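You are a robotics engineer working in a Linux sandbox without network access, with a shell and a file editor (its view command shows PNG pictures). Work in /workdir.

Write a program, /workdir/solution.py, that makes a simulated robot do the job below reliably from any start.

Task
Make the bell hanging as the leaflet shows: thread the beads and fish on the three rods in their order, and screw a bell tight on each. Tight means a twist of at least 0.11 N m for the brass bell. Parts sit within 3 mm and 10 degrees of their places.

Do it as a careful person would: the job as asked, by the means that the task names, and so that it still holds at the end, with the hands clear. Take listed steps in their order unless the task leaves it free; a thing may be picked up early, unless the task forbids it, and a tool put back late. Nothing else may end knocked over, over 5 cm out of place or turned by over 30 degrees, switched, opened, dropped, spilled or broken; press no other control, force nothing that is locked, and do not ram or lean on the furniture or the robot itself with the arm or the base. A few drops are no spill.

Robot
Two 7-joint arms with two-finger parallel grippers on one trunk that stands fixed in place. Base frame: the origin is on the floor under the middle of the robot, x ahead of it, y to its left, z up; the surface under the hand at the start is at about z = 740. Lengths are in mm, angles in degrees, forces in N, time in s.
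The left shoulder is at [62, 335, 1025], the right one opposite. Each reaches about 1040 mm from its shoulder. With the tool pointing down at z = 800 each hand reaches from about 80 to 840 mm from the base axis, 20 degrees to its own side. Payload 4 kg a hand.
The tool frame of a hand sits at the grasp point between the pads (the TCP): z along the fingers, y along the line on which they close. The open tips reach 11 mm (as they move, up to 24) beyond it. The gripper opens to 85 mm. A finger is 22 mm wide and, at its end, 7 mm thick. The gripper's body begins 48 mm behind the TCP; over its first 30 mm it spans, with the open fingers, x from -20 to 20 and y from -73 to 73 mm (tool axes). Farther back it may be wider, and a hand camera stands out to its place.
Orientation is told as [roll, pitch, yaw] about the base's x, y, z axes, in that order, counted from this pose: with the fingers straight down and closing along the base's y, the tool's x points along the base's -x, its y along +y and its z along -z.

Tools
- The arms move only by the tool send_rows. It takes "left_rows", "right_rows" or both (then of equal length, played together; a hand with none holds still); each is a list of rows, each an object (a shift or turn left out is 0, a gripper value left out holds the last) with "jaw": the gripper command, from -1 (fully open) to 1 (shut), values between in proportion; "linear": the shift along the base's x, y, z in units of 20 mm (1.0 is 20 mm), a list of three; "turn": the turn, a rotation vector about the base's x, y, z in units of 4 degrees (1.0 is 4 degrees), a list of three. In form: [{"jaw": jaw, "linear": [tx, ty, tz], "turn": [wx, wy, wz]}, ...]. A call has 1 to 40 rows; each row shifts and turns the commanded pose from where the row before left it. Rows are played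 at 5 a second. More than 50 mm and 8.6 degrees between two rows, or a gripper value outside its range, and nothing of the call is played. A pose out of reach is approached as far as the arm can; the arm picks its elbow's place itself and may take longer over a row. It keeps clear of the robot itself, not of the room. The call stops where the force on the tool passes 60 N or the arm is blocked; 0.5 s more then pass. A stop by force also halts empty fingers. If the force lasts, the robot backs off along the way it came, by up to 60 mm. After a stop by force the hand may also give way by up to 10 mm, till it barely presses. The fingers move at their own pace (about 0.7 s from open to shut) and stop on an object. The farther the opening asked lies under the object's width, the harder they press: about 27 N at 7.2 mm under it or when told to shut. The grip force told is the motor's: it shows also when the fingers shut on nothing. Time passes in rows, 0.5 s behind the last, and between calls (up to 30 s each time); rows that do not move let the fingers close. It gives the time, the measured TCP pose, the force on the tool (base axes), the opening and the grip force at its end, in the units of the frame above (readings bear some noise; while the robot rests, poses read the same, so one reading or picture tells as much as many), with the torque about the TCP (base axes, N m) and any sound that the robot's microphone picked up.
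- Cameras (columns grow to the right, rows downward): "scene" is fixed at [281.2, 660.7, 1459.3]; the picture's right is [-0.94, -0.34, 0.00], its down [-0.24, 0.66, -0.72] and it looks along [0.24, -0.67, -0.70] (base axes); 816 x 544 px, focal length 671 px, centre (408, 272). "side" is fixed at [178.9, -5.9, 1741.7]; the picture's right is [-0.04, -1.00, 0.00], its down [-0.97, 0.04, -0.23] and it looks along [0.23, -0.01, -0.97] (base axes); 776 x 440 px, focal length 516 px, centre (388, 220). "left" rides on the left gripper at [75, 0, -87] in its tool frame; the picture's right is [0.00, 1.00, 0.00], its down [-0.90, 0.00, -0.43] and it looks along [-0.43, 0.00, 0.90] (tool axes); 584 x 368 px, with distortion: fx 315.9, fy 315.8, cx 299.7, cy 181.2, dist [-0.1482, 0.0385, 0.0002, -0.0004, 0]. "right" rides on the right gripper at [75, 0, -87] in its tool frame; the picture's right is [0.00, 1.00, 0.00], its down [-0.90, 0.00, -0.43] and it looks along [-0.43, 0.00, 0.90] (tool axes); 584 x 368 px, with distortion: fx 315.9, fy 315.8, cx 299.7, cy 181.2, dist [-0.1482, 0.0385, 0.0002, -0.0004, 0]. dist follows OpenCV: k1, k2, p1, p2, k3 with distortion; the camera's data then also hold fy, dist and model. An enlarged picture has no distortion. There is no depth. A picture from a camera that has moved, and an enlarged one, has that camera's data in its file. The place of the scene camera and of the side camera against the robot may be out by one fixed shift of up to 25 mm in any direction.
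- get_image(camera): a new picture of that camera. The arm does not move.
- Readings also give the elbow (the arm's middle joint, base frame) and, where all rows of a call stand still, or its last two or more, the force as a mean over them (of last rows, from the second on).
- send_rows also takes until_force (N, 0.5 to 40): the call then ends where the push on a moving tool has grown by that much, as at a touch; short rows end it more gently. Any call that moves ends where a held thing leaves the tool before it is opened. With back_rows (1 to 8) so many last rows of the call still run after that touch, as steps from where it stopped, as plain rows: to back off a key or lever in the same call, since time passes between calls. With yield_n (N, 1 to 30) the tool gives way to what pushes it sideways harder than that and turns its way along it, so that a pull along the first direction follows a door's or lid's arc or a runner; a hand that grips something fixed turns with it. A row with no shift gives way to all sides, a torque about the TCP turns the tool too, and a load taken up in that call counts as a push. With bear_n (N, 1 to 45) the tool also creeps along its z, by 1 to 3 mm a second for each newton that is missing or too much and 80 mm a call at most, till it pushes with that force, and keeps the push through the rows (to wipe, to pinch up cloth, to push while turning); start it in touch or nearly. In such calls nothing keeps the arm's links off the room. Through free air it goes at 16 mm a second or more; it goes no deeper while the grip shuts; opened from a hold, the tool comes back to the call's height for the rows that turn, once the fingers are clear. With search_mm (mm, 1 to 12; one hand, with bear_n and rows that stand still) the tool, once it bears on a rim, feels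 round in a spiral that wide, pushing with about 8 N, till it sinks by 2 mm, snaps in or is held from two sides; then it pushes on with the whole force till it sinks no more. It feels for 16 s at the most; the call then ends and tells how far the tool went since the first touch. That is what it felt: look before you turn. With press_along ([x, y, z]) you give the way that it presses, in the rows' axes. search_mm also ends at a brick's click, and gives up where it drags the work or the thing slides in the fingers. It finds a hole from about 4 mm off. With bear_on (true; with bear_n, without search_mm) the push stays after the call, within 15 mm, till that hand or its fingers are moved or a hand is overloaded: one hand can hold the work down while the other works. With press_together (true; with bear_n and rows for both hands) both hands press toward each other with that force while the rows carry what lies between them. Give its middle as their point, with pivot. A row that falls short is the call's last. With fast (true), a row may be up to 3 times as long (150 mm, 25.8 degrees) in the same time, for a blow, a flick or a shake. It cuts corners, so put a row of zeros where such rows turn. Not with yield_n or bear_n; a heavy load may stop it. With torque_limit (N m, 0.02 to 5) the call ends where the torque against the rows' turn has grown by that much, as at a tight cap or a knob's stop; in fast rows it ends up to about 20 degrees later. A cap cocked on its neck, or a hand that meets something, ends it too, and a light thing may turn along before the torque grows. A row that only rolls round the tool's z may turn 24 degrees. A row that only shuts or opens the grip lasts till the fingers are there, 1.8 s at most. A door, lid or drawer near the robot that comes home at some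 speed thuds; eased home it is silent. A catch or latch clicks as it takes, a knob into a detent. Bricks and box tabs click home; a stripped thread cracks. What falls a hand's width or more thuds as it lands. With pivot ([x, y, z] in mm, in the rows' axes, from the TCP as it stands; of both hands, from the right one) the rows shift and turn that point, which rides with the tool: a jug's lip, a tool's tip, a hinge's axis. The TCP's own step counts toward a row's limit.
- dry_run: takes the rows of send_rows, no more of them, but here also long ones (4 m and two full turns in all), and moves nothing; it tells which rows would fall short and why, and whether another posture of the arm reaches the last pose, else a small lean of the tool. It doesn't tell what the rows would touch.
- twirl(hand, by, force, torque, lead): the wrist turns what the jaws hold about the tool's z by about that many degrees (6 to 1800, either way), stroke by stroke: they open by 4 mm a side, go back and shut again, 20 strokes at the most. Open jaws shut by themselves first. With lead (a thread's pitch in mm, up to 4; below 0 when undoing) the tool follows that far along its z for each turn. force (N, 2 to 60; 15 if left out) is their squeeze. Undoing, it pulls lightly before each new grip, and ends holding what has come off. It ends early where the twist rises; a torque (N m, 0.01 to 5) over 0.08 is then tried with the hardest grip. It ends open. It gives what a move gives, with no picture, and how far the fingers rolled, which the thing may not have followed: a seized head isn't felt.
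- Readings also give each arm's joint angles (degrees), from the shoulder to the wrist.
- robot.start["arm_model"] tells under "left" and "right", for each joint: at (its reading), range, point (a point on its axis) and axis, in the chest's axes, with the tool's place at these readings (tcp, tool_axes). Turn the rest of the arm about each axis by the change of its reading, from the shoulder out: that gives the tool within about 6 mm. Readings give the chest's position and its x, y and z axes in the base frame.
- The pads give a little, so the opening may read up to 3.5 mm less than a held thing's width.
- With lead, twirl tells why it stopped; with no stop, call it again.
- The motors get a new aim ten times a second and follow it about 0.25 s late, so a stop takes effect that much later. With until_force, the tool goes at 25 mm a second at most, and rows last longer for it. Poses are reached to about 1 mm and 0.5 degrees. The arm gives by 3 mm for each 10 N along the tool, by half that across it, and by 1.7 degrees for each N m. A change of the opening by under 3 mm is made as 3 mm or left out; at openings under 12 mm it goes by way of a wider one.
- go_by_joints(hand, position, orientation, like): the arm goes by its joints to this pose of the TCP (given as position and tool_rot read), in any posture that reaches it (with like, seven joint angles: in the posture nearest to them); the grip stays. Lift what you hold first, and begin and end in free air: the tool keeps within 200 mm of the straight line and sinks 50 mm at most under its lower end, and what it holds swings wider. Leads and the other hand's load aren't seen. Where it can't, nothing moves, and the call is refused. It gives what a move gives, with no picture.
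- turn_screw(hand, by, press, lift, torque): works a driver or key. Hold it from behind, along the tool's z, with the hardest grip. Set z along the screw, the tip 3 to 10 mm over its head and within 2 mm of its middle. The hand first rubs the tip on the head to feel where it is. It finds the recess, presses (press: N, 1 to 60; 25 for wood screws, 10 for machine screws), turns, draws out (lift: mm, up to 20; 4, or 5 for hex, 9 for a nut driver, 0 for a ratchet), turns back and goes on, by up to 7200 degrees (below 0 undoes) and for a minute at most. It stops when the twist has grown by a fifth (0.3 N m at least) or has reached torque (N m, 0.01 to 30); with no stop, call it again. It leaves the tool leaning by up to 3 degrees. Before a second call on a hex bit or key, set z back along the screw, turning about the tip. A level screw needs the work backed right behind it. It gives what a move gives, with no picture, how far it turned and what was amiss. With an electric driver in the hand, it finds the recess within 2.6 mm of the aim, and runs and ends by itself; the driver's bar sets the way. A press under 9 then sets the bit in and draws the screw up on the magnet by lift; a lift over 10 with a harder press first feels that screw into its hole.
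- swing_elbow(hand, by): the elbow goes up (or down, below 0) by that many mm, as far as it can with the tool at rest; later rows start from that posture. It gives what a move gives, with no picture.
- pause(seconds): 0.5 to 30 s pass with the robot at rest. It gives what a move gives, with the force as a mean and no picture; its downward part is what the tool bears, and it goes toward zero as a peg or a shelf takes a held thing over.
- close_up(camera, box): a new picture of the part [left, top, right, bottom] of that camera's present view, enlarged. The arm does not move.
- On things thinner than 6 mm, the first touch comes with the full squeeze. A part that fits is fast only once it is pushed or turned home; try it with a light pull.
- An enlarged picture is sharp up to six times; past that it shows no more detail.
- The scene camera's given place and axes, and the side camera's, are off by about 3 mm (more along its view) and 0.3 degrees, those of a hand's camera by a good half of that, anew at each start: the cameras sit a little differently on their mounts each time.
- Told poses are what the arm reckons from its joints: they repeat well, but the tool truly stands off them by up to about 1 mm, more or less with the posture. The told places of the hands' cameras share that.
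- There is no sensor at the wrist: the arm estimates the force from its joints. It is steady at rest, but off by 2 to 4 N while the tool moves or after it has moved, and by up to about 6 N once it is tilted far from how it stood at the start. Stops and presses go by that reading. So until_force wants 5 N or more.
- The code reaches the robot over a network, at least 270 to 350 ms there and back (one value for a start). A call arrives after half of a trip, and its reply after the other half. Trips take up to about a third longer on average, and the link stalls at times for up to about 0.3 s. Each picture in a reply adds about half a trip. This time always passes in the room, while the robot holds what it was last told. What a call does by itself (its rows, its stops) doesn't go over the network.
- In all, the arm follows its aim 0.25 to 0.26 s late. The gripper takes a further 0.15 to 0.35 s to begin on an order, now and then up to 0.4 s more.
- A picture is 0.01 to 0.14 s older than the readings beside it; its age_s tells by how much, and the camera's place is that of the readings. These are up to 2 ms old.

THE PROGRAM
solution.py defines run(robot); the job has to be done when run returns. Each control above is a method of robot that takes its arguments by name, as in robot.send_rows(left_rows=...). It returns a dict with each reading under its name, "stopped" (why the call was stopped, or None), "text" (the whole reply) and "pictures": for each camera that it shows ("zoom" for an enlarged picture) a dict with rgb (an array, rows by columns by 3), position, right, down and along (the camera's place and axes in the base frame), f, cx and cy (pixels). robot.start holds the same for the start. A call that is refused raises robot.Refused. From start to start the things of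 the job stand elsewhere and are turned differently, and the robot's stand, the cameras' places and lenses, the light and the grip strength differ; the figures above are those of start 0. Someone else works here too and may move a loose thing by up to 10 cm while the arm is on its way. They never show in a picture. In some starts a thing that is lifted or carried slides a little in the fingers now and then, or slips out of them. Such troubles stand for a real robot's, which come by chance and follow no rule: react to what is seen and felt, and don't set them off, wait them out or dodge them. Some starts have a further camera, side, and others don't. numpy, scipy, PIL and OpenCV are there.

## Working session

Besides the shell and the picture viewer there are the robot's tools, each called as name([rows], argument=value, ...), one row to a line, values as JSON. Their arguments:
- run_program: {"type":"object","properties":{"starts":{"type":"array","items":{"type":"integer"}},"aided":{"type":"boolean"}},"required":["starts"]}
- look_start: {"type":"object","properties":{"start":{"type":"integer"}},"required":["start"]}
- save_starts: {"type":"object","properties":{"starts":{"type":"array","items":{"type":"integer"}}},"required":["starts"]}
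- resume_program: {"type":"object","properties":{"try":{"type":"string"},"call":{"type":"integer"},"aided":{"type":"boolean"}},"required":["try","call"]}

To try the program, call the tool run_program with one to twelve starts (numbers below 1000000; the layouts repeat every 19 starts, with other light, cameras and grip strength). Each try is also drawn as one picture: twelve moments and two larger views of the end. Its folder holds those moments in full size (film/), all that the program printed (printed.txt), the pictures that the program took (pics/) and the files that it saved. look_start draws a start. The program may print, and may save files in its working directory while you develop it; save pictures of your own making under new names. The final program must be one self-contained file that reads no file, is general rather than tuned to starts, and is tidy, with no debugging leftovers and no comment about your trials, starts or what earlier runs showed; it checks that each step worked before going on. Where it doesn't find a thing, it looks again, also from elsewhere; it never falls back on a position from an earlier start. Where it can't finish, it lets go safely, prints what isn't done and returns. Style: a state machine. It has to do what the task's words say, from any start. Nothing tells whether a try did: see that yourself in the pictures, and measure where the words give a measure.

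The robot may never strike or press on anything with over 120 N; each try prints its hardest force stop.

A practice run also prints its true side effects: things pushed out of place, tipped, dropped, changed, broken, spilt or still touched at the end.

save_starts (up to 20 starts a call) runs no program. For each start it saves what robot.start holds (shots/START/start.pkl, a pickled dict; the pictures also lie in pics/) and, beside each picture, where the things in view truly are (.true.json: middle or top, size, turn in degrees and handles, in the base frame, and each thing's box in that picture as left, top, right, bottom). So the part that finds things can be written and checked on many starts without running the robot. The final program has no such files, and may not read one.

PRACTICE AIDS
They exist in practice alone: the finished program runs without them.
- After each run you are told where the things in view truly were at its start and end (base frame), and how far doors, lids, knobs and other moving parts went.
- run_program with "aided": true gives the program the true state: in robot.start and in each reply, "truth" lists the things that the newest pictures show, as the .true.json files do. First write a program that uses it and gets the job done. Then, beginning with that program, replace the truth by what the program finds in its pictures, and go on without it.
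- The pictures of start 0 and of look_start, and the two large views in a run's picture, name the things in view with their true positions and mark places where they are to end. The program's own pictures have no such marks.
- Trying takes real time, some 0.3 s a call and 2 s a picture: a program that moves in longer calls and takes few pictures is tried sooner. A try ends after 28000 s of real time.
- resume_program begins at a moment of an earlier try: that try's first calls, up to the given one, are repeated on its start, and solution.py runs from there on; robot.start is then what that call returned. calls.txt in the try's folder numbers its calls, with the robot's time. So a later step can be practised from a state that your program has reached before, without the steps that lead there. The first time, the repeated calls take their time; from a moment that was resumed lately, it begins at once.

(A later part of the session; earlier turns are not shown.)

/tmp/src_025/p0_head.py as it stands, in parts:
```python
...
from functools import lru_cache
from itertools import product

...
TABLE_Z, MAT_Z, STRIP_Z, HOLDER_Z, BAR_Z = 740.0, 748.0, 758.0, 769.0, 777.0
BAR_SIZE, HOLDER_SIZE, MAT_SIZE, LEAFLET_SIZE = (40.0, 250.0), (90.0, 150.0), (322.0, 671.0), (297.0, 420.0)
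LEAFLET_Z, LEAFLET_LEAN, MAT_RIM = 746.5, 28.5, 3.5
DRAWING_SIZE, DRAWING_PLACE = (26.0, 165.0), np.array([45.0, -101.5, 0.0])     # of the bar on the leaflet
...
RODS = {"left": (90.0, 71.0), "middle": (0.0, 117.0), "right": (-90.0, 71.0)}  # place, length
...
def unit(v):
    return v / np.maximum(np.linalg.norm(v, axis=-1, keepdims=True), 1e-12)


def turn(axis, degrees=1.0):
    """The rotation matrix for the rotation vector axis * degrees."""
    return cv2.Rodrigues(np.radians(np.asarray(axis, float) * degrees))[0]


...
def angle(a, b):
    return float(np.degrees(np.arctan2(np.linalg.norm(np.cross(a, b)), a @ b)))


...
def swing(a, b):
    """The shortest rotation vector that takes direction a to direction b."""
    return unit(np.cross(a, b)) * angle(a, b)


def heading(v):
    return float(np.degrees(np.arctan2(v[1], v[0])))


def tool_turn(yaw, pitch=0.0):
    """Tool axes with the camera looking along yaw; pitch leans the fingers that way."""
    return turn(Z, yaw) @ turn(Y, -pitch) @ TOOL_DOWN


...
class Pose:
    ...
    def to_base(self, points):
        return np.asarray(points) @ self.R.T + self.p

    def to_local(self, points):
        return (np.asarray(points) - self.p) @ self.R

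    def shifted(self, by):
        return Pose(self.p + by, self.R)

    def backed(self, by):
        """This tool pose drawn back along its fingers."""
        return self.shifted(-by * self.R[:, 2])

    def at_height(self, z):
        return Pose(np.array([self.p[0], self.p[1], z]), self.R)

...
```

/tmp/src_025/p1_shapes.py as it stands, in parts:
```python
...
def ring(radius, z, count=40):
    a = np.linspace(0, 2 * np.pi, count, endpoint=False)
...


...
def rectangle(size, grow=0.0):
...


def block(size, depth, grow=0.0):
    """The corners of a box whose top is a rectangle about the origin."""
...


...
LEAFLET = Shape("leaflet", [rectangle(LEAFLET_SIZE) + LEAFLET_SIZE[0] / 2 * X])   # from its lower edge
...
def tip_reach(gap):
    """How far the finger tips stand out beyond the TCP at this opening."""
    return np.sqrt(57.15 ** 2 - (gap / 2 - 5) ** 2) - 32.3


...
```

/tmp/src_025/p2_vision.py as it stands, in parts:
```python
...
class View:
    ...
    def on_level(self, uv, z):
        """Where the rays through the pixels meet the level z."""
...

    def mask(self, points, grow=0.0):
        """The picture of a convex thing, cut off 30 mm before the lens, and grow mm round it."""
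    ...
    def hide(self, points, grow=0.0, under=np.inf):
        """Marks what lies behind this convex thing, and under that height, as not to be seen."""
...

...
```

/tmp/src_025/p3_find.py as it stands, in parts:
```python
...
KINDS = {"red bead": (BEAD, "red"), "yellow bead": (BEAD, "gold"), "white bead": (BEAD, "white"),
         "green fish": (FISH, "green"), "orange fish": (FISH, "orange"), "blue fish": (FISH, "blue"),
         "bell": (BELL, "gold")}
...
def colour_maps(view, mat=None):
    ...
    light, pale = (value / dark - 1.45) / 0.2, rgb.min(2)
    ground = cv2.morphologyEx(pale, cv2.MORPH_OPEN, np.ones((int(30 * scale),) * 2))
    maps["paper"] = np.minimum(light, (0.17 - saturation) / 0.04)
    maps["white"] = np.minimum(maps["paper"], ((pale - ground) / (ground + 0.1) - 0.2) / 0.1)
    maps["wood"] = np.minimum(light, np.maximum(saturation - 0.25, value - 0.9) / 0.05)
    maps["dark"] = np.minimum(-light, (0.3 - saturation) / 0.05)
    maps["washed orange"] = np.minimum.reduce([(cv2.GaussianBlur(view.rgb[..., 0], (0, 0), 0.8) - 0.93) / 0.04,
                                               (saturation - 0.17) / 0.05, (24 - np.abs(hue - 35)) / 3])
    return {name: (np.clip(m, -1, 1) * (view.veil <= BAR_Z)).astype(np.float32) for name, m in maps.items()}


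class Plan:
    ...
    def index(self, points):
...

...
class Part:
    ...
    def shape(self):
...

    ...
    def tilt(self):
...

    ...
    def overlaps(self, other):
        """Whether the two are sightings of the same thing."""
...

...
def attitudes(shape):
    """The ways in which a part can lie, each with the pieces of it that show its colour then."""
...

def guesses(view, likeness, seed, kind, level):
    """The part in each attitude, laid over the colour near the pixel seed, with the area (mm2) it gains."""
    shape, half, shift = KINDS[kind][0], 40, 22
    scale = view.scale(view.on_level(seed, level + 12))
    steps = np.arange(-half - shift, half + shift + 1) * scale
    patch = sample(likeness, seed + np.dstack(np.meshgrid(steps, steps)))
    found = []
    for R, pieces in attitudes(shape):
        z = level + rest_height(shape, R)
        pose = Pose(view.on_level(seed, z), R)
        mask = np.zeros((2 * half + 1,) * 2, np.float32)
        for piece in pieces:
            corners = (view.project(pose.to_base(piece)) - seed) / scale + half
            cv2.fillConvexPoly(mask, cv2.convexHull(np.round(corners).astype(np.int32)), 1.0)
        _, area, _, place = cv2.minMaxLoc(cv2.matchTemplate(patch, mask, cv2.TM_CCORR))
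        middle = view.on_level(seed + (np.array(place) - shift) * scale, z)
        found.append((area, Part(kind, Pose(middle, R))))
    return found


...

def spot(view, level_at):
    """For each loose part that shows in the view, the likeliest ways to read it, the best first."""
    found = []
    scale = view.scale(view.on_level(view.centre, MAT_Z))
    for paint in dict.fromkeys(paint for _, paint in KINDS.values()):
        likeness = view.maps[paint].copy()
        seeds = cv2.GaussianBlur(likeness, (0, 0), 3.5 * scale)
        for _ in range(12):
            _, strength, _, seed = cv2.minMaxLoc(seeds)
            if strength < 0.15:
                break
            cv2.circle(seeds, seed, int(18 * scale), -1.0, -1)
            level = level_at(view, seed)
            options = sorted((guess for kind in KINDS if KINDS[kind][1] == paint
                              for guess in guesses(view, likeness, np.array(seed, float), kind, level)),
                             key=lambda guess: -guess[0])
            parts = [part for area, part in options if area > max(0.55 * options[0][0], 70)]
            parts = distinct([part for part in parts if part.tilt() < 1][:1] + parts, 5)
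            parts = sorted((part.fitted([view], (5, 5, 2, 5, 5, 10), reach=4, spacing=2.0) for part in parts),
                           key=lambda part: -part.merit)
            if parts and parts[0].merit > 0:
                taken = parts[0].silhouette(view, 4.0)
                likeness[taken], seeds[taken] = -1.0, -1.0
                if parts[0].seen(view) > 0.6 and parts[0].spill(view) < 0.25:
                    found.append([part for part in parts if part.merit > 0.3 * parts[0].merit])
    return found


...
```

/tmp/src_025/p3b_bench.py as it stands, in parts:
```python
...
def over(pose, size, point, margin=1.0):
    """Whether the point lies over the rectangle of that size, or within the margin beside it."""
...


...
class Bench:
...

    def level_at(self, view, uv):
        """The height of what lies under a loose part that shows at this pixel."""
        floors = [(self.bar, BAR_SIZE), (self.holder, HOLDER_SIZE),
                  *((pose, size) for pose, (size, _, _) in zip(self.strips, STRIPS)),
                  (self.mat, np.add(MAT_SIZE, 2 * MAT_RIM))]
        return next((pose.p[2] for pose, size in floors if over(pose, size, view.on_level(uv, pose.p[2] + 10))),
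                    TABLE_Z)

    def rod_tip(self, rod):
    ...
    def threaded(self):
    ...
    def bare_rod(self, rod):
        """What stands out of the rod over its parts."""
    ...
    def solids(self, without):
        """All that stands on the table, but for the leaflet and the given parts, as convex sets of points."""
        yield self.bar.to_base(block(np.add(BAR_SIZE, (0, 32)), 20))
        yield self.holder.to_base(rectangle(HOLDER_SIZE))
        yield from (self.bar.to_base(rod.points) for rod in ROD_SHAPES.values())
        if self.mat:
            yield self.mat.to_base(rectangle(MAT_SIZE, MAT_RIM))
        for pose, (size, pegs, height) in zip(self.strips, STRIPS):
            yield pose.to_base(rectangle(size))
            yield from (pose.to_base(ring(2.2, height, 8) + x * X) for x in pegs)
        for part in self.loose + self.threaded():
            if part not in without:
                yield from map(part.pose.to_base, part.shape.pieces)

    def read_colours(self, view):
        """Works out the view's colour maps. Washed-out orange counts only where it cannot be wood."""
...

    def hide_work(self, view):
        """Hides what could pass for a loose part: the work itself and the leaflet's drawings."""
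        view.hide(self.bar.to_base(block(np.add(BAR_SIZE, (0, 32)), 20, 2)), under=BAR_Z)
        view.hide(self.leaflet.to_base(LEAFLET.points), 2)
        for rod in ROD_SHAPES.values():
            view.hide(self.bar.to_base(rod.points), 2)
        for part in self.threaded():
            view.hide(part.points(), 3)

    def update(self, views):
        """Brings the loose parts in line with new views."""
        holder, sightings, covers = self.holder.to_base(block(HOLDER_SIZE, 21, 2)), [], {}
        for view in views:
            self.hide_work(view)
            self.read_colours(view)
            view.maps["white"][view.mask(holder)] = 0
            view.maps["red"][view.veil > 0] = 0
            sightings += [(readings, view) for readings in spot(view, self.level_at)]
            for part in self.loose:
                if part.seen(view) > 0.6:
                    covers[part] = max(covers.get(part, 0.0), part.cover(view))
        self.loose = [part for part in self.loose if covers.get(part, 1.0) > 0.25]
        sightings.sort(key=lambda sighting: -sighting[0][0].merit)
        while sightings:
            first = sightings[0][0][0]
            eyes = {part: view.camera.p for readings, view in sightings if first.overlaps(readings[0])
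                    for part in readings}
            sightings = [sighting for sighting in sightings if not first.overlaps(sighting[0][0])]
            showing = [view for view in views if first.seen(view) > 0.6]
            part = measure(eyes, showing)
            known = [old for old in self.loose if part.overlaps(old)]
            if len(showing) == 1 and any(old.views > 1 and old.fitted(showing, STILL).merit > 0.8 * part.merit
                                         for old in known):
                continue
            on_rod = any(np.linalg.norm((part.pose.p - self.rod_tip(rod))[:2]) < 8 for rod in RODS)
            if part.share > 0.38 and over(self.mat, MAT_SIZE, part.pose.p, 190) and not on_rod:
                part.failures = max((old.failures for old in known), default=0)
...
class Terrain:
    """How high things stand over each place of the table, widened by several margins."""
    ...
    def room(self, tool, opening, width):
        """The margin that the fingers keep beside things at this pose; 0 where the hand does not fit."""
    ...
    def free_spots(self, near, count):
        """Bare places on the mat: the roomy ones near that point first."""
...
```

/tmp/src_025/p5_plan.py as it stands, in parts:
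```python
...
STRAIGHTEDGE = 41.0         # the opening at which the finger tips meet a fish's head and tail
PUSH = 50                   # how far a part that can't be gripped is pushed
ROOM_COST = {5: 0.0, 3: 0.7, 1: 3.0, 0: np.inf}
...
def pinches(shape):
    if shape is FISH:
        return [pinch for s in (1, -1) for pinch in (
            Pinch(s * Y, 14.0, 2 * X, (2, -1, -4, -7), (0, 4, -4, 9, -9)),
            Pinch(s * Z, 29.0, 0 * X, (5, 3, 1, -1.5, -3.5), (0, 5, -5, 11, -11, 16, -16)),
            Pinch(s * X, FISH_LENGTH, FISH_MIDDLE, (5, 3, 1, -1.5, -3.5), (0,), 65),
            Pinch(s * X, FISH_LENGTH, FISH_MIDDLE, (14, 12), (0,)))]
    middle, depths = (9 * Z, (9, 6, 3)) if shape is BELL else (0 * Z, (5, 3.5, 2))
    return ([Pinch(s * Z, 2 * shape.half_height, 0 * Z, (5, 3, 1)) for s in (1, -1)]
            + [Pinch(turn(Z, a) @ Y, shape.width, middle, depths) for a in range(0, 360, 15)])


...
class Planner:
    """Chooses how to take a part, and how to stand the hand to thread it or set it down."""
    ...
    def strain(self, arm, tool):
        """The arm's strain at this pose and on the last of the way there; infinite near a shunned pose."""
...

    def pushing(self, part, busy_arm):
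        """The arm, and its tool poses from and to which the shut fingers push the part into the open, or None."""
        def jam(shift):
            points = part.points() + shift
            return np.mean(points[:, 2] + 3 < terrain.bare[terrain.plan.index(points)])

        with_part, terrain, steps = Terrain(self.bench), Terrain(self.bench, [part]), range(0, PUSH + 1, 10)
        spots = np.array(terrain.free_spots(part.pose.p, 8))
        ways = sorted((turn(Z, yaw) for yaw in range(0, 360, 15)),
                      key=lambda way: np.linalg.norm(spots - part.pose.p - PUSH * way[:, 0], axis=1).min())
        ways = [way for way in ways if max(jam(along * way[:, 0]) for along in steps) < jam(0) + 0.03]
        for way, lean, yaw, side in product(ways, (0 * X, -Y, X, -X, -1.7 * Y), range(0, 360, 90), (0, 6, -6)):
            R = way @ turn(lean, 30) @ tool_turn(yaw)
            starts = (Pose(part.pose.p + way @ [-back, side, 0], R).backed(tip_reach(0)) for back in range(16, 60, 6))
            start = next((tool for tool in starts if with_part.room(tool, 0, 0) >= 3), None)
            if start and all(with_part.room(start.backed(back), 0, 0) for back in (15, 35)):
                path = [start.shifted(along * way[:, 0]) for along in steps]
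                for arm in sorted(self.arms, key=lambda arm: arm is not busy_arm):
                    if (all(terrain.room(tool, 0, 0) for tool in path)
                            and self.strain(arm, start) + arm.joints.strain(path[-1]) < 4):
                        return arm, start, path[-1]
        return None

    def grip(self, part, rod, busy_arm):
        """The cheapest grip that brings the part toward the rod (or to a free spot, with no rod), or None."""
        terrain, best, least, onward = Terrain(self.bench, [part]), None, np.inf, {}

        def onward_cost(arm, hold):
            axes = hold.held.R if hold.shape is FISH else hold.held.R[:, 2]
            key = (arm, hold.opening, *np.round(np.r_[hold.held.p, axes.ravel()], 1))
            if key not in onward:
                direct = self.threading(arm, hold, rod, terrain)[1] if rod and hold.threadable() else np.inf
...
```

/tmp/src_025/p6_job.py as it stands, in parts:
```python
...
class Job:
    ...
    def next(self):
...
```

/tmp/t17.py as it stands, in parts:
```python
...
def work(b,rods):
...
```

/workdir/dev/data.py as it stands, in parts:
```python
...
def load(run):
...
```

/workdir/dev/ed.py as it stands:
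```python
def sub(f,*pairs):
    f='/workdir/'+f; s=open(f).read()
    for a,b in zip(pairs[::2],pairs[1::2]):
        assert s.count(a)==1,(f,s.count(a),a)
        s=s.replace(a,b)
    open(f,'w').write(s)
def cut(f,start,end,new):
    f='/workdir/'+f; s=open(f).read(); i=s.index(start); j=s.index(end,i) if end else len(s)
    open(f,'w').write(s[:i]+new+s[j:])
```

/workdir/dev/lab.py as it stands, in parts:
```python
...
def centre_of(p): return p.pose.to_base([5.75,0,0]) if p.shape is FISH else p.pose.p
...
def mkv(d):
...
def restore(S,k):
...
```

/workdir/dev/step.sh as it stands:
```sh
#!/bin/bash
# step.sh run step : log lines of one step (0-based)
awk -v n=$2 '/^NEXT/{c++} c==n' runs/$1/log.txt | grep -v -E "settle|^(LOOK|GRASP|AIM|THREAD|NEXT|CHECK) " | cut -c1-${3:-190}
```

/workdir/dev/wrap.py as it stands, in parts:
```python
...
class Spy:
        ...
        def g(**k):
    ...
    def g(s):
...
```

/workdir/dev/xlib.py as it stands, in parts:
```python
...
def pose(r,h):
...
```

View /workdir/view/a.png

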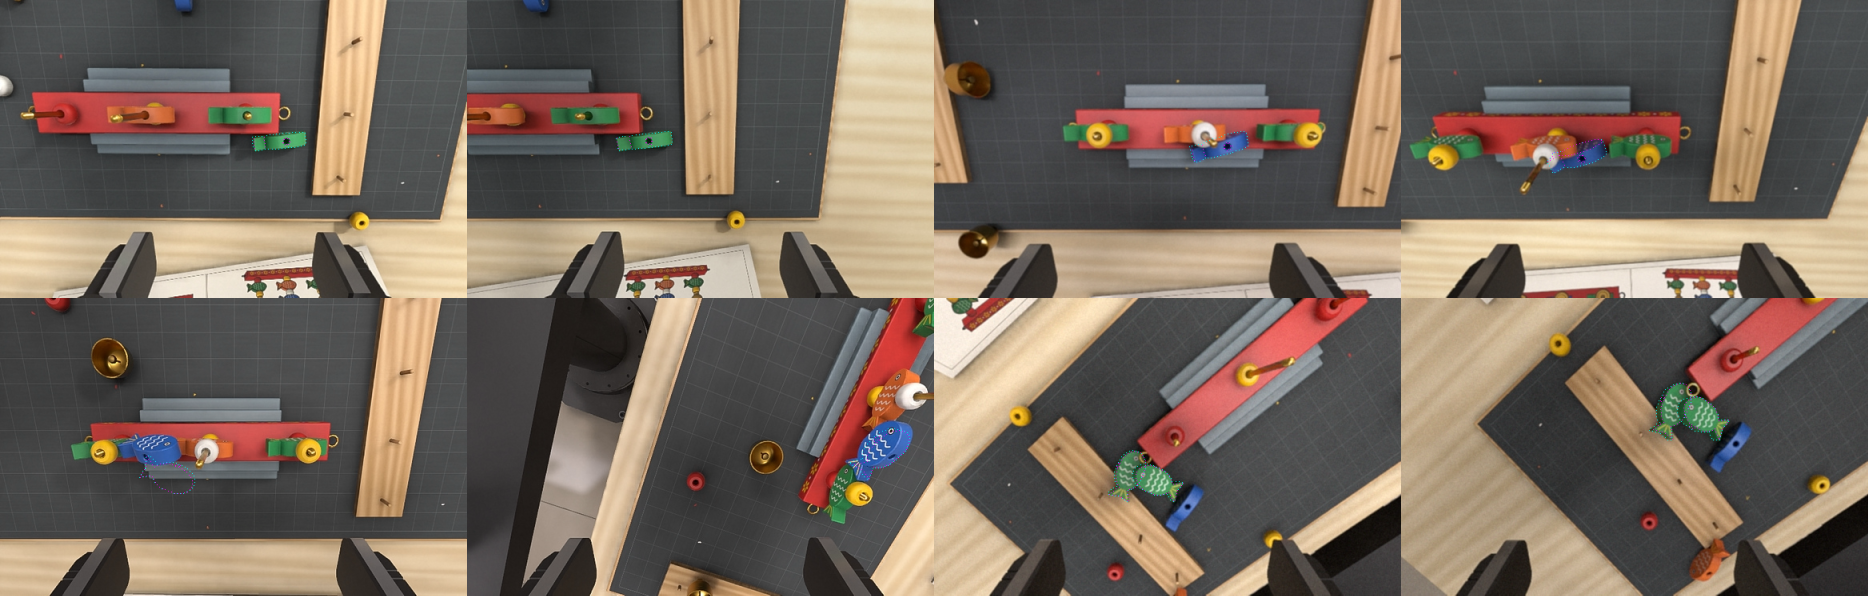

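```bash
cd /workdir; cat > /tmp/e9.py <<'E'
exec(open('/workdir/dev/ed.py').read())
cut('src/p5_plan.py','    def pushing(self, part, busy_arm):','    def grip(self, part, rod','''    def free_ways(self, part, terrain):
        """The level shifts along which the part can slide, those that end near a free spot first."""
        def jam(shift):
            return np.mean(points[:, 2] + 3 < terrain.bare[terrain.plan.index(points + shift)])

        points, spots, shifts = part.points(), np.array(terrain.free_spots(part.pose.p, 8)), []
        for way in ring(1.0, 0.0, 24):
            free = list(takewhile(lambda along: jam(along * way) < jam(0) + 0.05, range(5, PUSH + 1, 5)))
            shifts += [along * way for along in free[2:][-1:]]
        return sorted(shifts, key=lambda shift: np.linalg.norm(spots - part.pose.p - shift, axis=1).min())

    def pushing(self, part, busy_arm):
        """The arm, and its tool poses from and to which the shut fingers push the part into the open, or None."""
        with_part, terrain = Terrain(self.bench), Terrain(self.bench, [part])
        for shift, side, lean, yaw in product(self.free_ways(part, terrain), (0, 0.4, -0.4, 0.8, -0.8),
                                              (0 * X, -Y, X, -X), range(0, 360, 90)):
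            way = Pose(part.pose.p, turn(Z, heading(shift)))
            R, across = way.R @ turn(lean, 30) @ tool_turn(yaw), way.to_local(part.points())[:, 1]
            aside = np.interp(side, (-1, 1), (across.min(), across.max()))
            starts = (Pose(way.to_base([-back, aside, 0]), R).backed(tip_reach(0)) for back in range(16, 56, 4))
            start = next((tool for tool in starts if with_part.room(tool, 0, 0)), None)
            if start and all(with_part.room(start.backed(back), 0, 0) for back in (15, 35)):
                path = [start.shifted(along * (shift + 4 * unit(shift))) for along in (0.25, 0.5, 0.75, 1)]
                for arm in sorted(self.arms, key=lambda arm: arm is not busy_arm):
                    if (all(terrain.room(tool, 0, 0) for tool in path)
                            and self.strain(arm, start) + arm.joints.strain(path[-1]) < 4):
                        return arm, start, path[-1]
        return None

''')
sub('src/p5_plan.py','PUSH = 50  ','PUSH = 45  ','(14, 12), (0,)))]','(14, 12), (0, 5, -5)))]')
sub('src/p0_head.py','import product','import product, takewhile',
'LEAFLET_Z, LEAFLET_LEAN','RINGS_SIZE = (20.0, 282.0)      # over the rings at the bar\'s ends\nLEAFLET_Z, LEAFLET_LEAN')
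sub('src/p3b_bench.py',
'''        yield self.bar.to_base(block(np.add(BAR_SIZE, (0, 32)), 20))
''','''        yield from (self.bar.to_base(rectangle(size)) for size in (BAR_SIZE, RINGS_SIZE))
''',
'''    def level_at(self, view, uv):
        """The height of what lies under a loose part that shows at this pixel."""
''','''    def levels_at(self, view, uv):
        """The heights at which a loose part that shows at this pixel may lie; it may have fallen on the work."""
''',
'''        return next((pose.p[2] for pose, size in floors if over(pose, size, view.on_level(uv, pose.p[2] + 10))),
                    TABLE_Z)
''','''        floor = next((pose.p[2] for pose, size in floors if over(pose, size, view.on_level(uv, pose.p[2] + 10))),
                     TABLE_Z)
        top = max((part.pose.p[2] + part.shape.half_height for part in self.threaded()), default=0)
        return [floor] + [z for z in np.arange(BAR_Z + 15, min(top, BAR_Z + 60), 14)
                          if over(self.bar, BAR_SIZE, view.on_level(uv, z + 10))]
''')
cut('src/p3b_bench.py','    def hide_work(self, view):','            for part in self.loose:\n                if part.seen','''    def hide_work(self, view):
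        """Reads the view's colours, without what could pass for a loose part: the work and the leaflet."""
        view.hide(self.leaflet.to_base(LEAFLET.points), 2)
        for size in (BAR_SIZE, RINGS_SIZE):
            view.hide(self.bar.to_base(block(size, 20, 2)), under=BAR_Z)
        for rod in RODS:
            view.hide(self.bar.to_base(self.bare_rod(rod).points), 2)
        for part in self.threaded():
            view.hide(part.points(), 3, under=part.pose.p[2] + 5)
        self.read_colours(view)
        view.maps["white"][view.mask(self.holder.to_base(block(HOLDER_SIZE, 21, 2)))] = 0
        for paint in ("red", "gold", "white"):
            view.maps[paint][view.veil > (0 if paint == "red" else BAR_Z)] = 0
        for part in self.threaded():
            view.maps[part.paint][view.mask(part.points(), 3)] = 0

    def update(self, views):
        """Brings the loose parts in line with new views."""
        sightings, covers = [], {}
        for view in views:
            self.hide_work(view)
            sightings += [(readings, view) for readings in spot(view, self.levels_at)]
''')
sub('src/p3_find.py','''    return {name: (np.clip(m, -1, 1) * (view.veil <= BAR_Z)).astype(np.float32) for name, m in maps.items()}''',
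'''    least, most = -1.0 * (view.veil <= BAR_Z), 1.0 * np.isfinite(view.veil)
    return {name: np.clip(m, least, most).astype(np.float32) for name, m in maps.items()}''',
'def spot(view, level_at):','def spot(view, levels_at):',
'''            level = level_at(view, seed)
            options = sorted((guess for kind in KINDS if KINDS[kind][1] == paint
''','''            options = sorted((guess for kind in KINDS if KINDS[kind][1] == paint for level in levels_at(view, seed)
''')
E
python /tmp/e9.py; cat > /tmp/t46.py <<'E'
exec(open('/workdir/dev/lab.py').read())
for r,step,nth in [a.split(':') for a in sys.argv[1:]]:
    r='runs/'+r; S=pickle.load(open(r+'/snaps.pkl','rb')); k=int(r.split('start')[-1])
    i=[i for i,s in enumerate(S) if s['state']=='push_free' and 14-len(s['todo'])==int(step)][int(nth)]
    b,arms=restore(S[i],k); kind,rod=S[i]['todo'][0]; pl=Planner(b,arms)
    for part in [p for p in b.loose if p.kind==kind]:
        t0=time.time(); g=pl.grip(part,rod,arms[0]); t1=time.time(); n=pl.pushing(part,arms[0])
        print(r,step,b.bar.to_local(part.pose.p).round(),'grip',g and (round(g.cost),g.hold.width,round(angle(g.tool.R[:,2],-Z))),'push',n and ((n[2].p-n[1].p).round(),b.bar.to_local(n[1].backed(-24.6).p).round(),swing(-Z,n[1].R[:,2]).round()),f'{t1-t0:.1f}s {time.time()-t1:.1f}s')
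E
python /tmp/t46.py 025_start107:5:0 025_start107:5:-1 025_start106:9:0 025_start106:5:0 025_start108:3:2 025_start108:3:1 025_start107:4:0; python /tmp/t44.py; python /tmp/t41.py /workdir/src '025_start103' fish | grep " 9 " | cut -c1-200 | head -12
```

```text
runs/025_start107 5 [ 28. 134. -13.] grip None push (array([ 47., -13.,   0.]), array([  2., 160., -13.]), array([ 0., -0.,  0.])) 1.8s 1.5s
runs/025_start107 5 [ 29. 134. -13.] grip None push (array([  0., -19.,   0.]), array([ 29., 174., -13.]), array([ 0., -0.,  0.])) 3.5s 2.4s
runs/025_start107 5 [ 38. 109. -15.] grip None push None 3.5s 4.8s
runs/025_start106 9 [14. 26. 15.] grip None push (array([47., 13.,  0.]), array([-14.,  37.,  15.]), array([ 0., -0.,  0.])) 3.5s 3.5s
runs/025_start106 5 [-23. 151. -14.] grip None push (array([-42., -24.,   0.]), array([ 21., 178., -14.]), array([ 0., -0.,  0.])) 3.9s 1.1s
runs/025_start108 3 [ -0. 154. -14.] grip None push (array([ 42., -25.,   0.]), array([-34., 191., -14.]), array([ 0., -0.,  0.])) 4.9s 0.6s
runs/025_start108 3 [-24. 141.  -9.] grip None push (array([ 0., 49.,  0.]), array([-31., 109.,  -9.]), array([ -0., -30.,   0.])) 5.8s 3.5s
runs/025_start108 3 [-24. 140.  -8.] grip None push (array([ 0., 49.,  0.]), array([-30., 108.,  -8.]), array([ -0., -30.,   0.])) 3.7s 4.0s
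runs/025_start108 3 [ -0. 154. -14.] grip None push (array([ 42., -25.,   0.]), array([-34., 191., -14.]), array([ 0., -0.,  0.])) 3.4s 0.6s
runs/025_start107 4 [-60. -53. -16.] grip None push (array([-13., -47.,   0.]), array([-59., -12., -16.]), array([ 0., -0.,  0.])) 2.0s 1.1s
bar 48 5 [ 12. -67.  14.] 145 push (-45, array([ 0., -0.,  0.])) 1.0s then 2
bar 64 9 [ -8. -53.  14.] -161 push (-165, array([ 0., -0.,  0.])) 1.6s then 0
bar 78 5 [ 12. -50.  14.] -166 push (-30, array([ 0., -0.,  0.])) 1.2s then 0
bar 54 9 [  4. -48.  14.] -162 push (180, array([ 0., -0.,  0.])) 0.6s then 2
bar 58 3 [ 9. 58.  7.] -12 push (0, array([  0., -30.,   0.])) 0.5s then 28
bar 61 9 [ 9. 35. 14.] -17 push (15, array([ 0., -0.,  0.])) 1.2s then 0
bar 64 4 [ -10. -106.   14.] 142 push (-150, array([ 0., -0.,  0.])) 1.6s then 3
bar 77 4 [-4. 43. 14.] 143 push (-30, array([ 0., -0.,  0.])) 3.6s then None
bar 78 9 [-12. -61.  14.] -146 push (180, array([ 0., -0.,  0.])) 1.6s then 2
bar 54 9 [ -2. -43.  14.] 180 push (180, array([ 0., -0.,  0.])) 0.7s then 0
bar 64 9 [-11. -42.  14.] 150 push (180, array([ 0., -0.,  0.])) 0.6s then 3
near 66 5 [-53. -97. -22.] 168 push None 1.7s then None
near 77 9 [ 62.  64. -22.] 80 push (-75, array([-29.,  -8.,   0.])) 4.3s then None
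near 66 3 [ -52. -146.  -14.] -156 push (-90, array([ 0., -0.,  0.])) 1.7s then 1
near 58 3 [ 75. -70. -22.] -30 push (30, array([ 15., -26.,   0.])) 3.1s then 20
near 66 4 [-69. -78. -22.] 110 push (135, array([ 0., -0.,  0.])) 1.5s then 17
any 48 9 [ 34. -22.   6.] -82 push (-60, array([-15.,  26.,   0.])) 0.7s then 1
any 77 4 [104.  -1. -14.] -156 push (-150, array([-26., -15.,   0.])) 3.6s then None
any 48 4 [193. 245. -22.] -95 push (105, array([  8., -29.,   0.])) 4.5s then 2
any 64 3 [ -85. -274.   -4.] 57 push (75, array([ 0., -0.,  0.])) 0.6s then 2
_start103 9 look v213-216 e1.6/0 z760 t16 sh0.83   1.5s
_start103 9 search v219-225 MISS[498. -38. 830.] t37   17.8s
_start103 9 search v225-226 MISS[498. -38. 830.] t37   7.3s
_start103 9 look v351-354 BAD e10.8/11 z830 t37 sh0.59   12.5s
_start103 9 look v355-358 BAD e29.0/3 z830 t37 sh0.46 GHOST [('blue fish', array([510., -28., 808.]), np.float64(0.46))] 14.9s
_start103 9 look v359-362 BAD e10.8/11 z830 t37 sh0.59   9.8s
_start103 9 look v363-366 BAD e32.7/42 z830 t37 sh0.43 GHOST [('blue fish', array([510., -38., 799.]), np.float64(0.43))] 9.0s
```

```bash
cd /workdir; python - <<'E'
exec(open('/workdir/dev/ed.py').read())
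sub('src/p5_plan.py','way = Pose(part.pose.p, turn(Z, heading(shift)))','way = Pose(part.pose.p, turn(Z, heading(shift))).at_height(part.points()[:, 2].max() - 6)')
E
python /tmp/t46.py 025_start107:5:-1 025_start106:9:0; python /tmp/t42.py runs/025_start103 355 'blue fish'
```

```text
runs/025_start107 5 [ 29. 134. -13.] grip None push (array([  0., -19.,   0.]), array([ 29., 174.,  -5.]), array([ 0., -0.,  0.])) 2.1s 1.6s
runs/025_start107 5 [ 38. 109. -15.] grip None push None 1.9s 3.7s
runs/025_start106 9 [14. 26. 15.] grip None push (array([47., 13.,  0.]), array([-14.,  37.,  24.]), array([ 0., -0.,  0.])) 3.3s 2.5s
known [('blue fish', array([494.18, -23.23, 823.71]), 26, np.float64(0.5894601605646285), 2)]
 view [(array([516., -19., 784.]), 91, np.float64(0.46), 32), (array([515., -30., 784.]), 88, np.float64(0.44), 27), (array([513., -33., 784.]), 91, np.float64(0.34), 13)]
 view [(array([514., -31., 784.]), 88, np.float64(0.37), 16)]
measure 3 [(array([516., -19., 784.]), 91), (array([515., -30., 784.]), 88), (array([513., -33., 784.]), 91), (array([514., -31., 784.]), 88)] -> [509.59 -28.34 807.7 ] 140 0.4581593357227452
```

View /workdir/view/a.png

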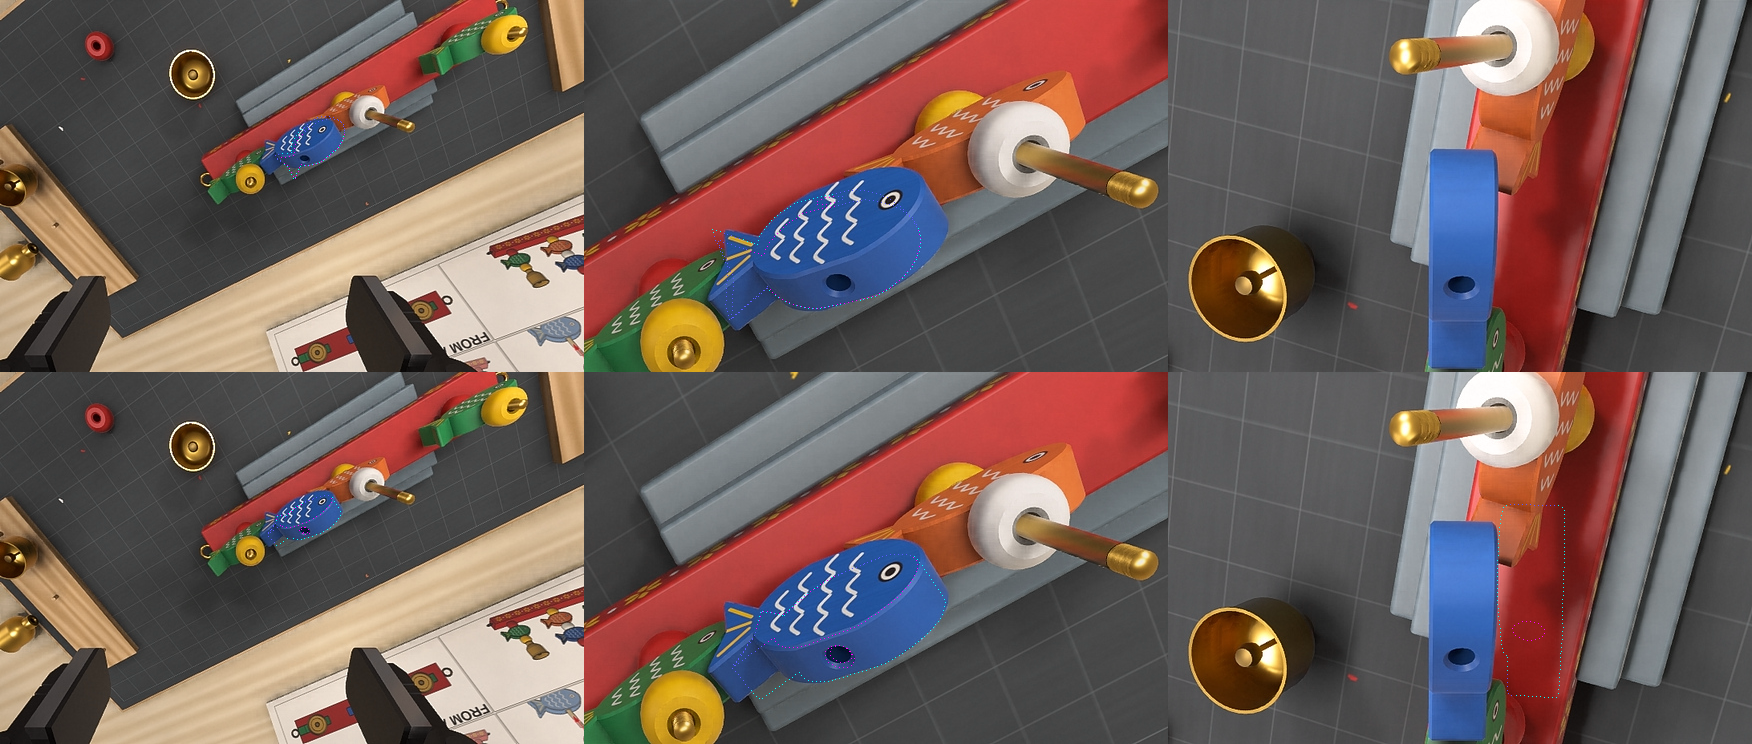

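```bash
cd /workdir; python - <<'E'
exec(open('/workdir/dev/ed.py').read())
sub('src/p3_find.py','def guesses(view, likeness, seed, kind, level):','def guesses(view, likeness, seed, kind, levels):',
'view.on_level(seed, level + 12))','view.on_level(seed, levels[0] + 12))',
'    for R, pieces in attitudes(shape):','    for level, (R, pieces) in product(levels, attitudes(shape)):',
'''KINDS[kind][1] == paint for level in levels_at(view, seed)
                              for guess in guesses(view, likeness, np.array(seed, float), kind, level)),''',
'''KINDS[kind][1] == paint
                              for guess in guesses(view, likeness, np.array(seed, float), kind, levels_at(view, seed))),''')
E
sed -i 's/ds=L\[a\[.view.\]:b\[.view.\]\]$/ds=L[a["view"]:b["view"]]\n        if a["state"]=="search" and "025" in r and 2<len(ds)<8: ds=ds[-2:]/' /tmp/t41.py; grep -n '"025"' /tmp/t41.py
python /tmp/t41.py /workdir/src '025_start103' fish | grep " 9 " | cut -c1-200 | head -12; python /tmp/t41.py /workdir/src '024_start98' fish | grep -E "search" | cut -c1-200 
```

```text
18:        if a["state"]=="search" and "025" in r and 2<len(ds)<8: ds=ds[-2:]
_start103 9 look v213-216 e1.6/0 z760 t16 sh0.83   1.5s
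_start103 9 search v219-225 e1.4/1 z830 t37 sh0.77   7.7s
_start103 9 search v225-226 BAD e4.8/52 z830 t37 sh0.67   2.0s
_start103 9 look v351-354 BAD e14.4/44 z830 t37 sh0.48   7.8s
_start103 9 look v355-358 BAD e8.9/24 z830 t37 sh0.44   7.9s
_start103 9 look v359-362 BAD e10.8/11 z830 t37 sh0.59   8.7s
_start103 9 look v363-366 BAD e14.0/44 z830 t37 sh0.48   9.5s
4_start98 3 search v63-65 e2.3/1 z762 t0 sh0.80 | BAD e3.1/5 z791 t0 sh0.64   4.2s
4_start98 4 search v83-85 e0.9/2 z791 t0 sh0.64   7.0s
4_start98 4 search v85-93 e2.0/1 z791 t0 sh0.74   12.1s
4_start98 5 search v135-148 BAD e4.1/3 z791 t0 sh0.79   12.5s
4_start98 5 search v148-156 e1.2/1 z791 t0 sh0.73   10.1s
4_start98 9 search v253-255 e1.5/0 z822 t49 sh0.78   7.4s
4_start98 9 search v255-260 BAD e9.4/33 z822 t49 sh0.47 GHOST [('orange fish', array([436.,  95., 834.]), np.float64(0.43))] 12.7s
```

```bash
cd /workdir; python - <<'E'
exec(open('/workdir/dev/ed.py').read())
sub('src/p3b_bench.py','''                    for part in readings}
''','''                    for part in readings}
            eyes.update({old: eyes[first] for old in self.loose if first.overlaps(old)})
''')
E
cat > /tmp/t47.py <<'E'
exec(open('/workdir/dev/lab.py').read())
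r='runs/025_start103'; S=pickle.load(open(r+'/snaps.pkl','rb')); L=load(r)
b,_=restore(next(s for s in S if s['view']==219 and s['state']=='search'),103)
for a,c in((223,225),(225,226),(351,354),(355,358),(359,362),(363,366)):
    b.update([mkv(d) for d in L[a:c]]); print(a,[(centre_of(p),round(p.tilt()),round(p.share,2)) for p in b.loose if p.kind=='blue fish'])
pl=Planner(b,_); g=pl.grip(next(p for p in b.loose if p.kind=='blue fish'),'middle',_[0]); print(g and g.cost)
E
python /tmp/t47.py
(python /tmp/t41.py /workdir/src '020_start9*' > /tmp/o1.txt 2>&1; python /tmp/t41.py /workdir/src '025_start10[45]' fish >> /tmp/o1.txt 2>&1) & python /tmp/t41.py /workdir/src '020_start8[589]' > /tmp/o2.txt 2>&1;  python /tmp/t41.py /workdir/src '019_start7*' >> /tmp/o2.txt 2>&1; python /tmp/t41.py /workdir/src '024_start100' fish >> /tmp/o2.txt; wait; cat /tmp/o1.txt /tmp/o2.txt | grep -E "BAD|MISS|GHOST|Error" | grep -v -E "look.*BAD e[23]\.[0-9]/[0-2] " | cut -c1-200; cat /tmp/o1.txt /tmp/o2.txt | wc -l
```

```text
223 [(array([498.19, -37.07, 830.99]), 38, np.float64(0.77))]
225 [(array([498.19, -37.07, 830.99]), 38, np.float64(0.77))]
351 [(array([498.76, -36.73, 830.56]), 37, np.float64(0.85))]
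355 [(array([498.84, -37.03, 830.06]), 37, np.float64(0.86))]
359 [(array([498.84, -37.03, 830.06]), 37, np.float64(0.86)), (array([492.1 ,  14.31, 911.91]), 98, np.float64(0.47))]
363 [(array([498.9 , -36.84, 830.68]), 37, np.float64(0.85))]
3.0822638661864055
_start104 4 search v73-77 BAD e4.2/1 z762 t180 sh0.79   3.5s
_start104 5 search v121-126 BAD e2.9/1 z791 t0 sh0.80   3.5s
_start104 9 search v176-182 BAD e2.6/1 z747 t90 sh0.80   4.6s
_start104 9 search v198-204 BAD e3.8/15 z755 t90 sh0.70   4.8s
_start105 4 search v75-79 MISS[339.  89. 752.] t74   3.7s
_start105 4 search v79-87 MISS[339.  89. 752.] t74   15.1s
9_start71 3 search v45-47 BAD e3.1/0 z762 t0 sh0.60 | e1.1/1 z747 t90 sh0.71   2.6s
9_start71 13 look v205-208 BAD e3.3/5 z768 t0 sh0.55   4.0s
_start100 4 search v80-81 BAD e9.7/10 z765 t71 sh0.74   2.1s
255
```

```bash
cd /workdir; dev/step.sh 025_start105 4 170 | grep -v -E "^(SET_DOWN|CHOOSE)" | sed -n 1,34p; python dev/show.py runs/025_start105 view/a.png 77r 78r 79r 80r 83r 84r
```

```text
    orange fish [312.9 116.3 746.4] tilt 94 yaw 147 sh 0.73  -> left middle cost 19.6 lean 16 yaw 57 slant 70 w 56+11 cpu 1.2
    orange fish [312.6 116.  747.8] tilt 91 yaw 146 sh 0.78 | true d=[-0.4 -1.   0.8] yaw 146.0 tilt 90 -> left middle cost 18.3 lean 19 yaw 56 slant 70 w 56+11 cpu 2.6
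    fit v67 orange fish [312.6 116.1 747.6] tilt 90 yaw 146 sh 0.81 moved [-0.   0.1 -0.4] | true d=[-0.4 -0.9  0.6] yaw 146.0 tilt 90
    !! aim -> SET_DOWN
    hold v68 gap 57.0 held [-0.4 -5.8 23. ] d [-0.4 -0.3  1.5] dturn [-0.8 -1.3 -0.4] slant 71 sh 0.81 | true d=[-0.7 -0.6  0.7] yaw 146.0 tilt 90
    orange fish [418.8 120.2 764.2] tilt 16 yaw 150 sh 0.00  -> left middle cost 2.7 lean 16 yaw 150 slant 0 w 14+11 cpu 0.4
    orange fish [421.3 123.6 763.1] tilt 0 yaw 150 sh 0.82 | true d=[ 0.3 -0.4  1.1] yaw 150.0 tilt 0 -> left middle cost 1.3 lean 0 yaw 150 slant 0 w 14+11 cpu 2.7
    fit v72 orange fish [421.1 123.9 763.3] tilt 1 yaw 150 sh 0.94 moved [-0.2  0.2  0.3] | true d=[ 0.1 -0.1  1.3] yaw 150.0 tilt 0
    hold v74 gap 14.0 held [ 2.4 -0.1 23.6] d [ 0.4 -0.1  0.8] dturn [-0.6  0.5  0. ] slant 1 sh 0.82 | true d=[0.1 0.9 0.6] yaw -90.0 tilt 1
    rod middle [549.8 160.7 894.3] d [-0.5 -0.4  0.3]
    stop send_rows #314 None [522.3 147.7 954.5]   [-0.3 -0.2 -1.5] {'heard': 'thud'} .0, 1.0]]
heard: thud
    HOOK DROP at [-27.1 -10.4 153.9] bar [549.9 160.4 777. ]
SEARCH #315 t=573 ('orange fish', 'middle')
    loose 9 [('belbell', 515, -131, 779, 0.58), ('blufish', 362, 351, 765, 0.75), ('belbell', 561, -81, 766, 0.59), ('yelbead', 350, 256, 757, 0.59), ('redbead', 403, -19
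    !! search -> SEARCH
SEARCH #328 t=595 ('orange fish', 'middle')
    loose 9 [('belbell', 515, -131, 779, 0.58), ('blufish', 362, 351, 765, 0.75), ('belbell', 561, -81, 766, 0.59), ('yelbead', 350, 256, 757, 0.59), ('redbead', 403, -19
    !! search -> SEARCH
SEARCH #357 t=653 ('orange fish', 'middle')
    loose 9 [('belbell', 515, -131, 779, 0.58), ('blufish', 362, 351, 765, 0.75), ('belbell', 561, -81, 766, 0.59), ('yelbead', 350, 256, 757, 0.59), ('redbead', 403, -19
    !! search -> CHOOSE
    !! choose -> SEARCH
SEARCH #399 t=725 ('orange fish', 'middle')
    loose 9 [('belbell', 515, -131, 779, 0.58), ('blufish', 362, 351, 765, 0.75), ('belbell', 561, -81, 766, 0.59), ('yelbead', 350, 256, 757, 0.59), ('belbell', 428, 26,
    !! search -> CHOOSE
    !! choose -> SEARCH
SEARCH #426 t=777 ('orange fish', 'middle')
    loose 10 
    !! search -> CHOOSE
    orange fish [341.2  89.2 754.4] tilt 7 yaw -73 sh 0.47  -> left middle cost 1.4 lean 7 yaw 107 slant 0 w 14+11 cpu 0.2
    orange fish [338.9  88.3 752.4] tilt 105 yaw -70 sh 0.75 | true d=[-0.1 -0.7  0.4] yaw -71.0 tilt 74 -> left middle cost 15.6 lean 7 yaw -160 slant 70 w 56+11 cpu 3.4
    fit v113 orange fish [338.9  89.5 752.4] tilt 105 yaw -70 sh 0.83 moved [ 0.1  1.2 -0. ] | true d=[-0.1  0.5  0.4] yaw -71.0 tilt 74
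    !! aim -> SET_DOWN
```

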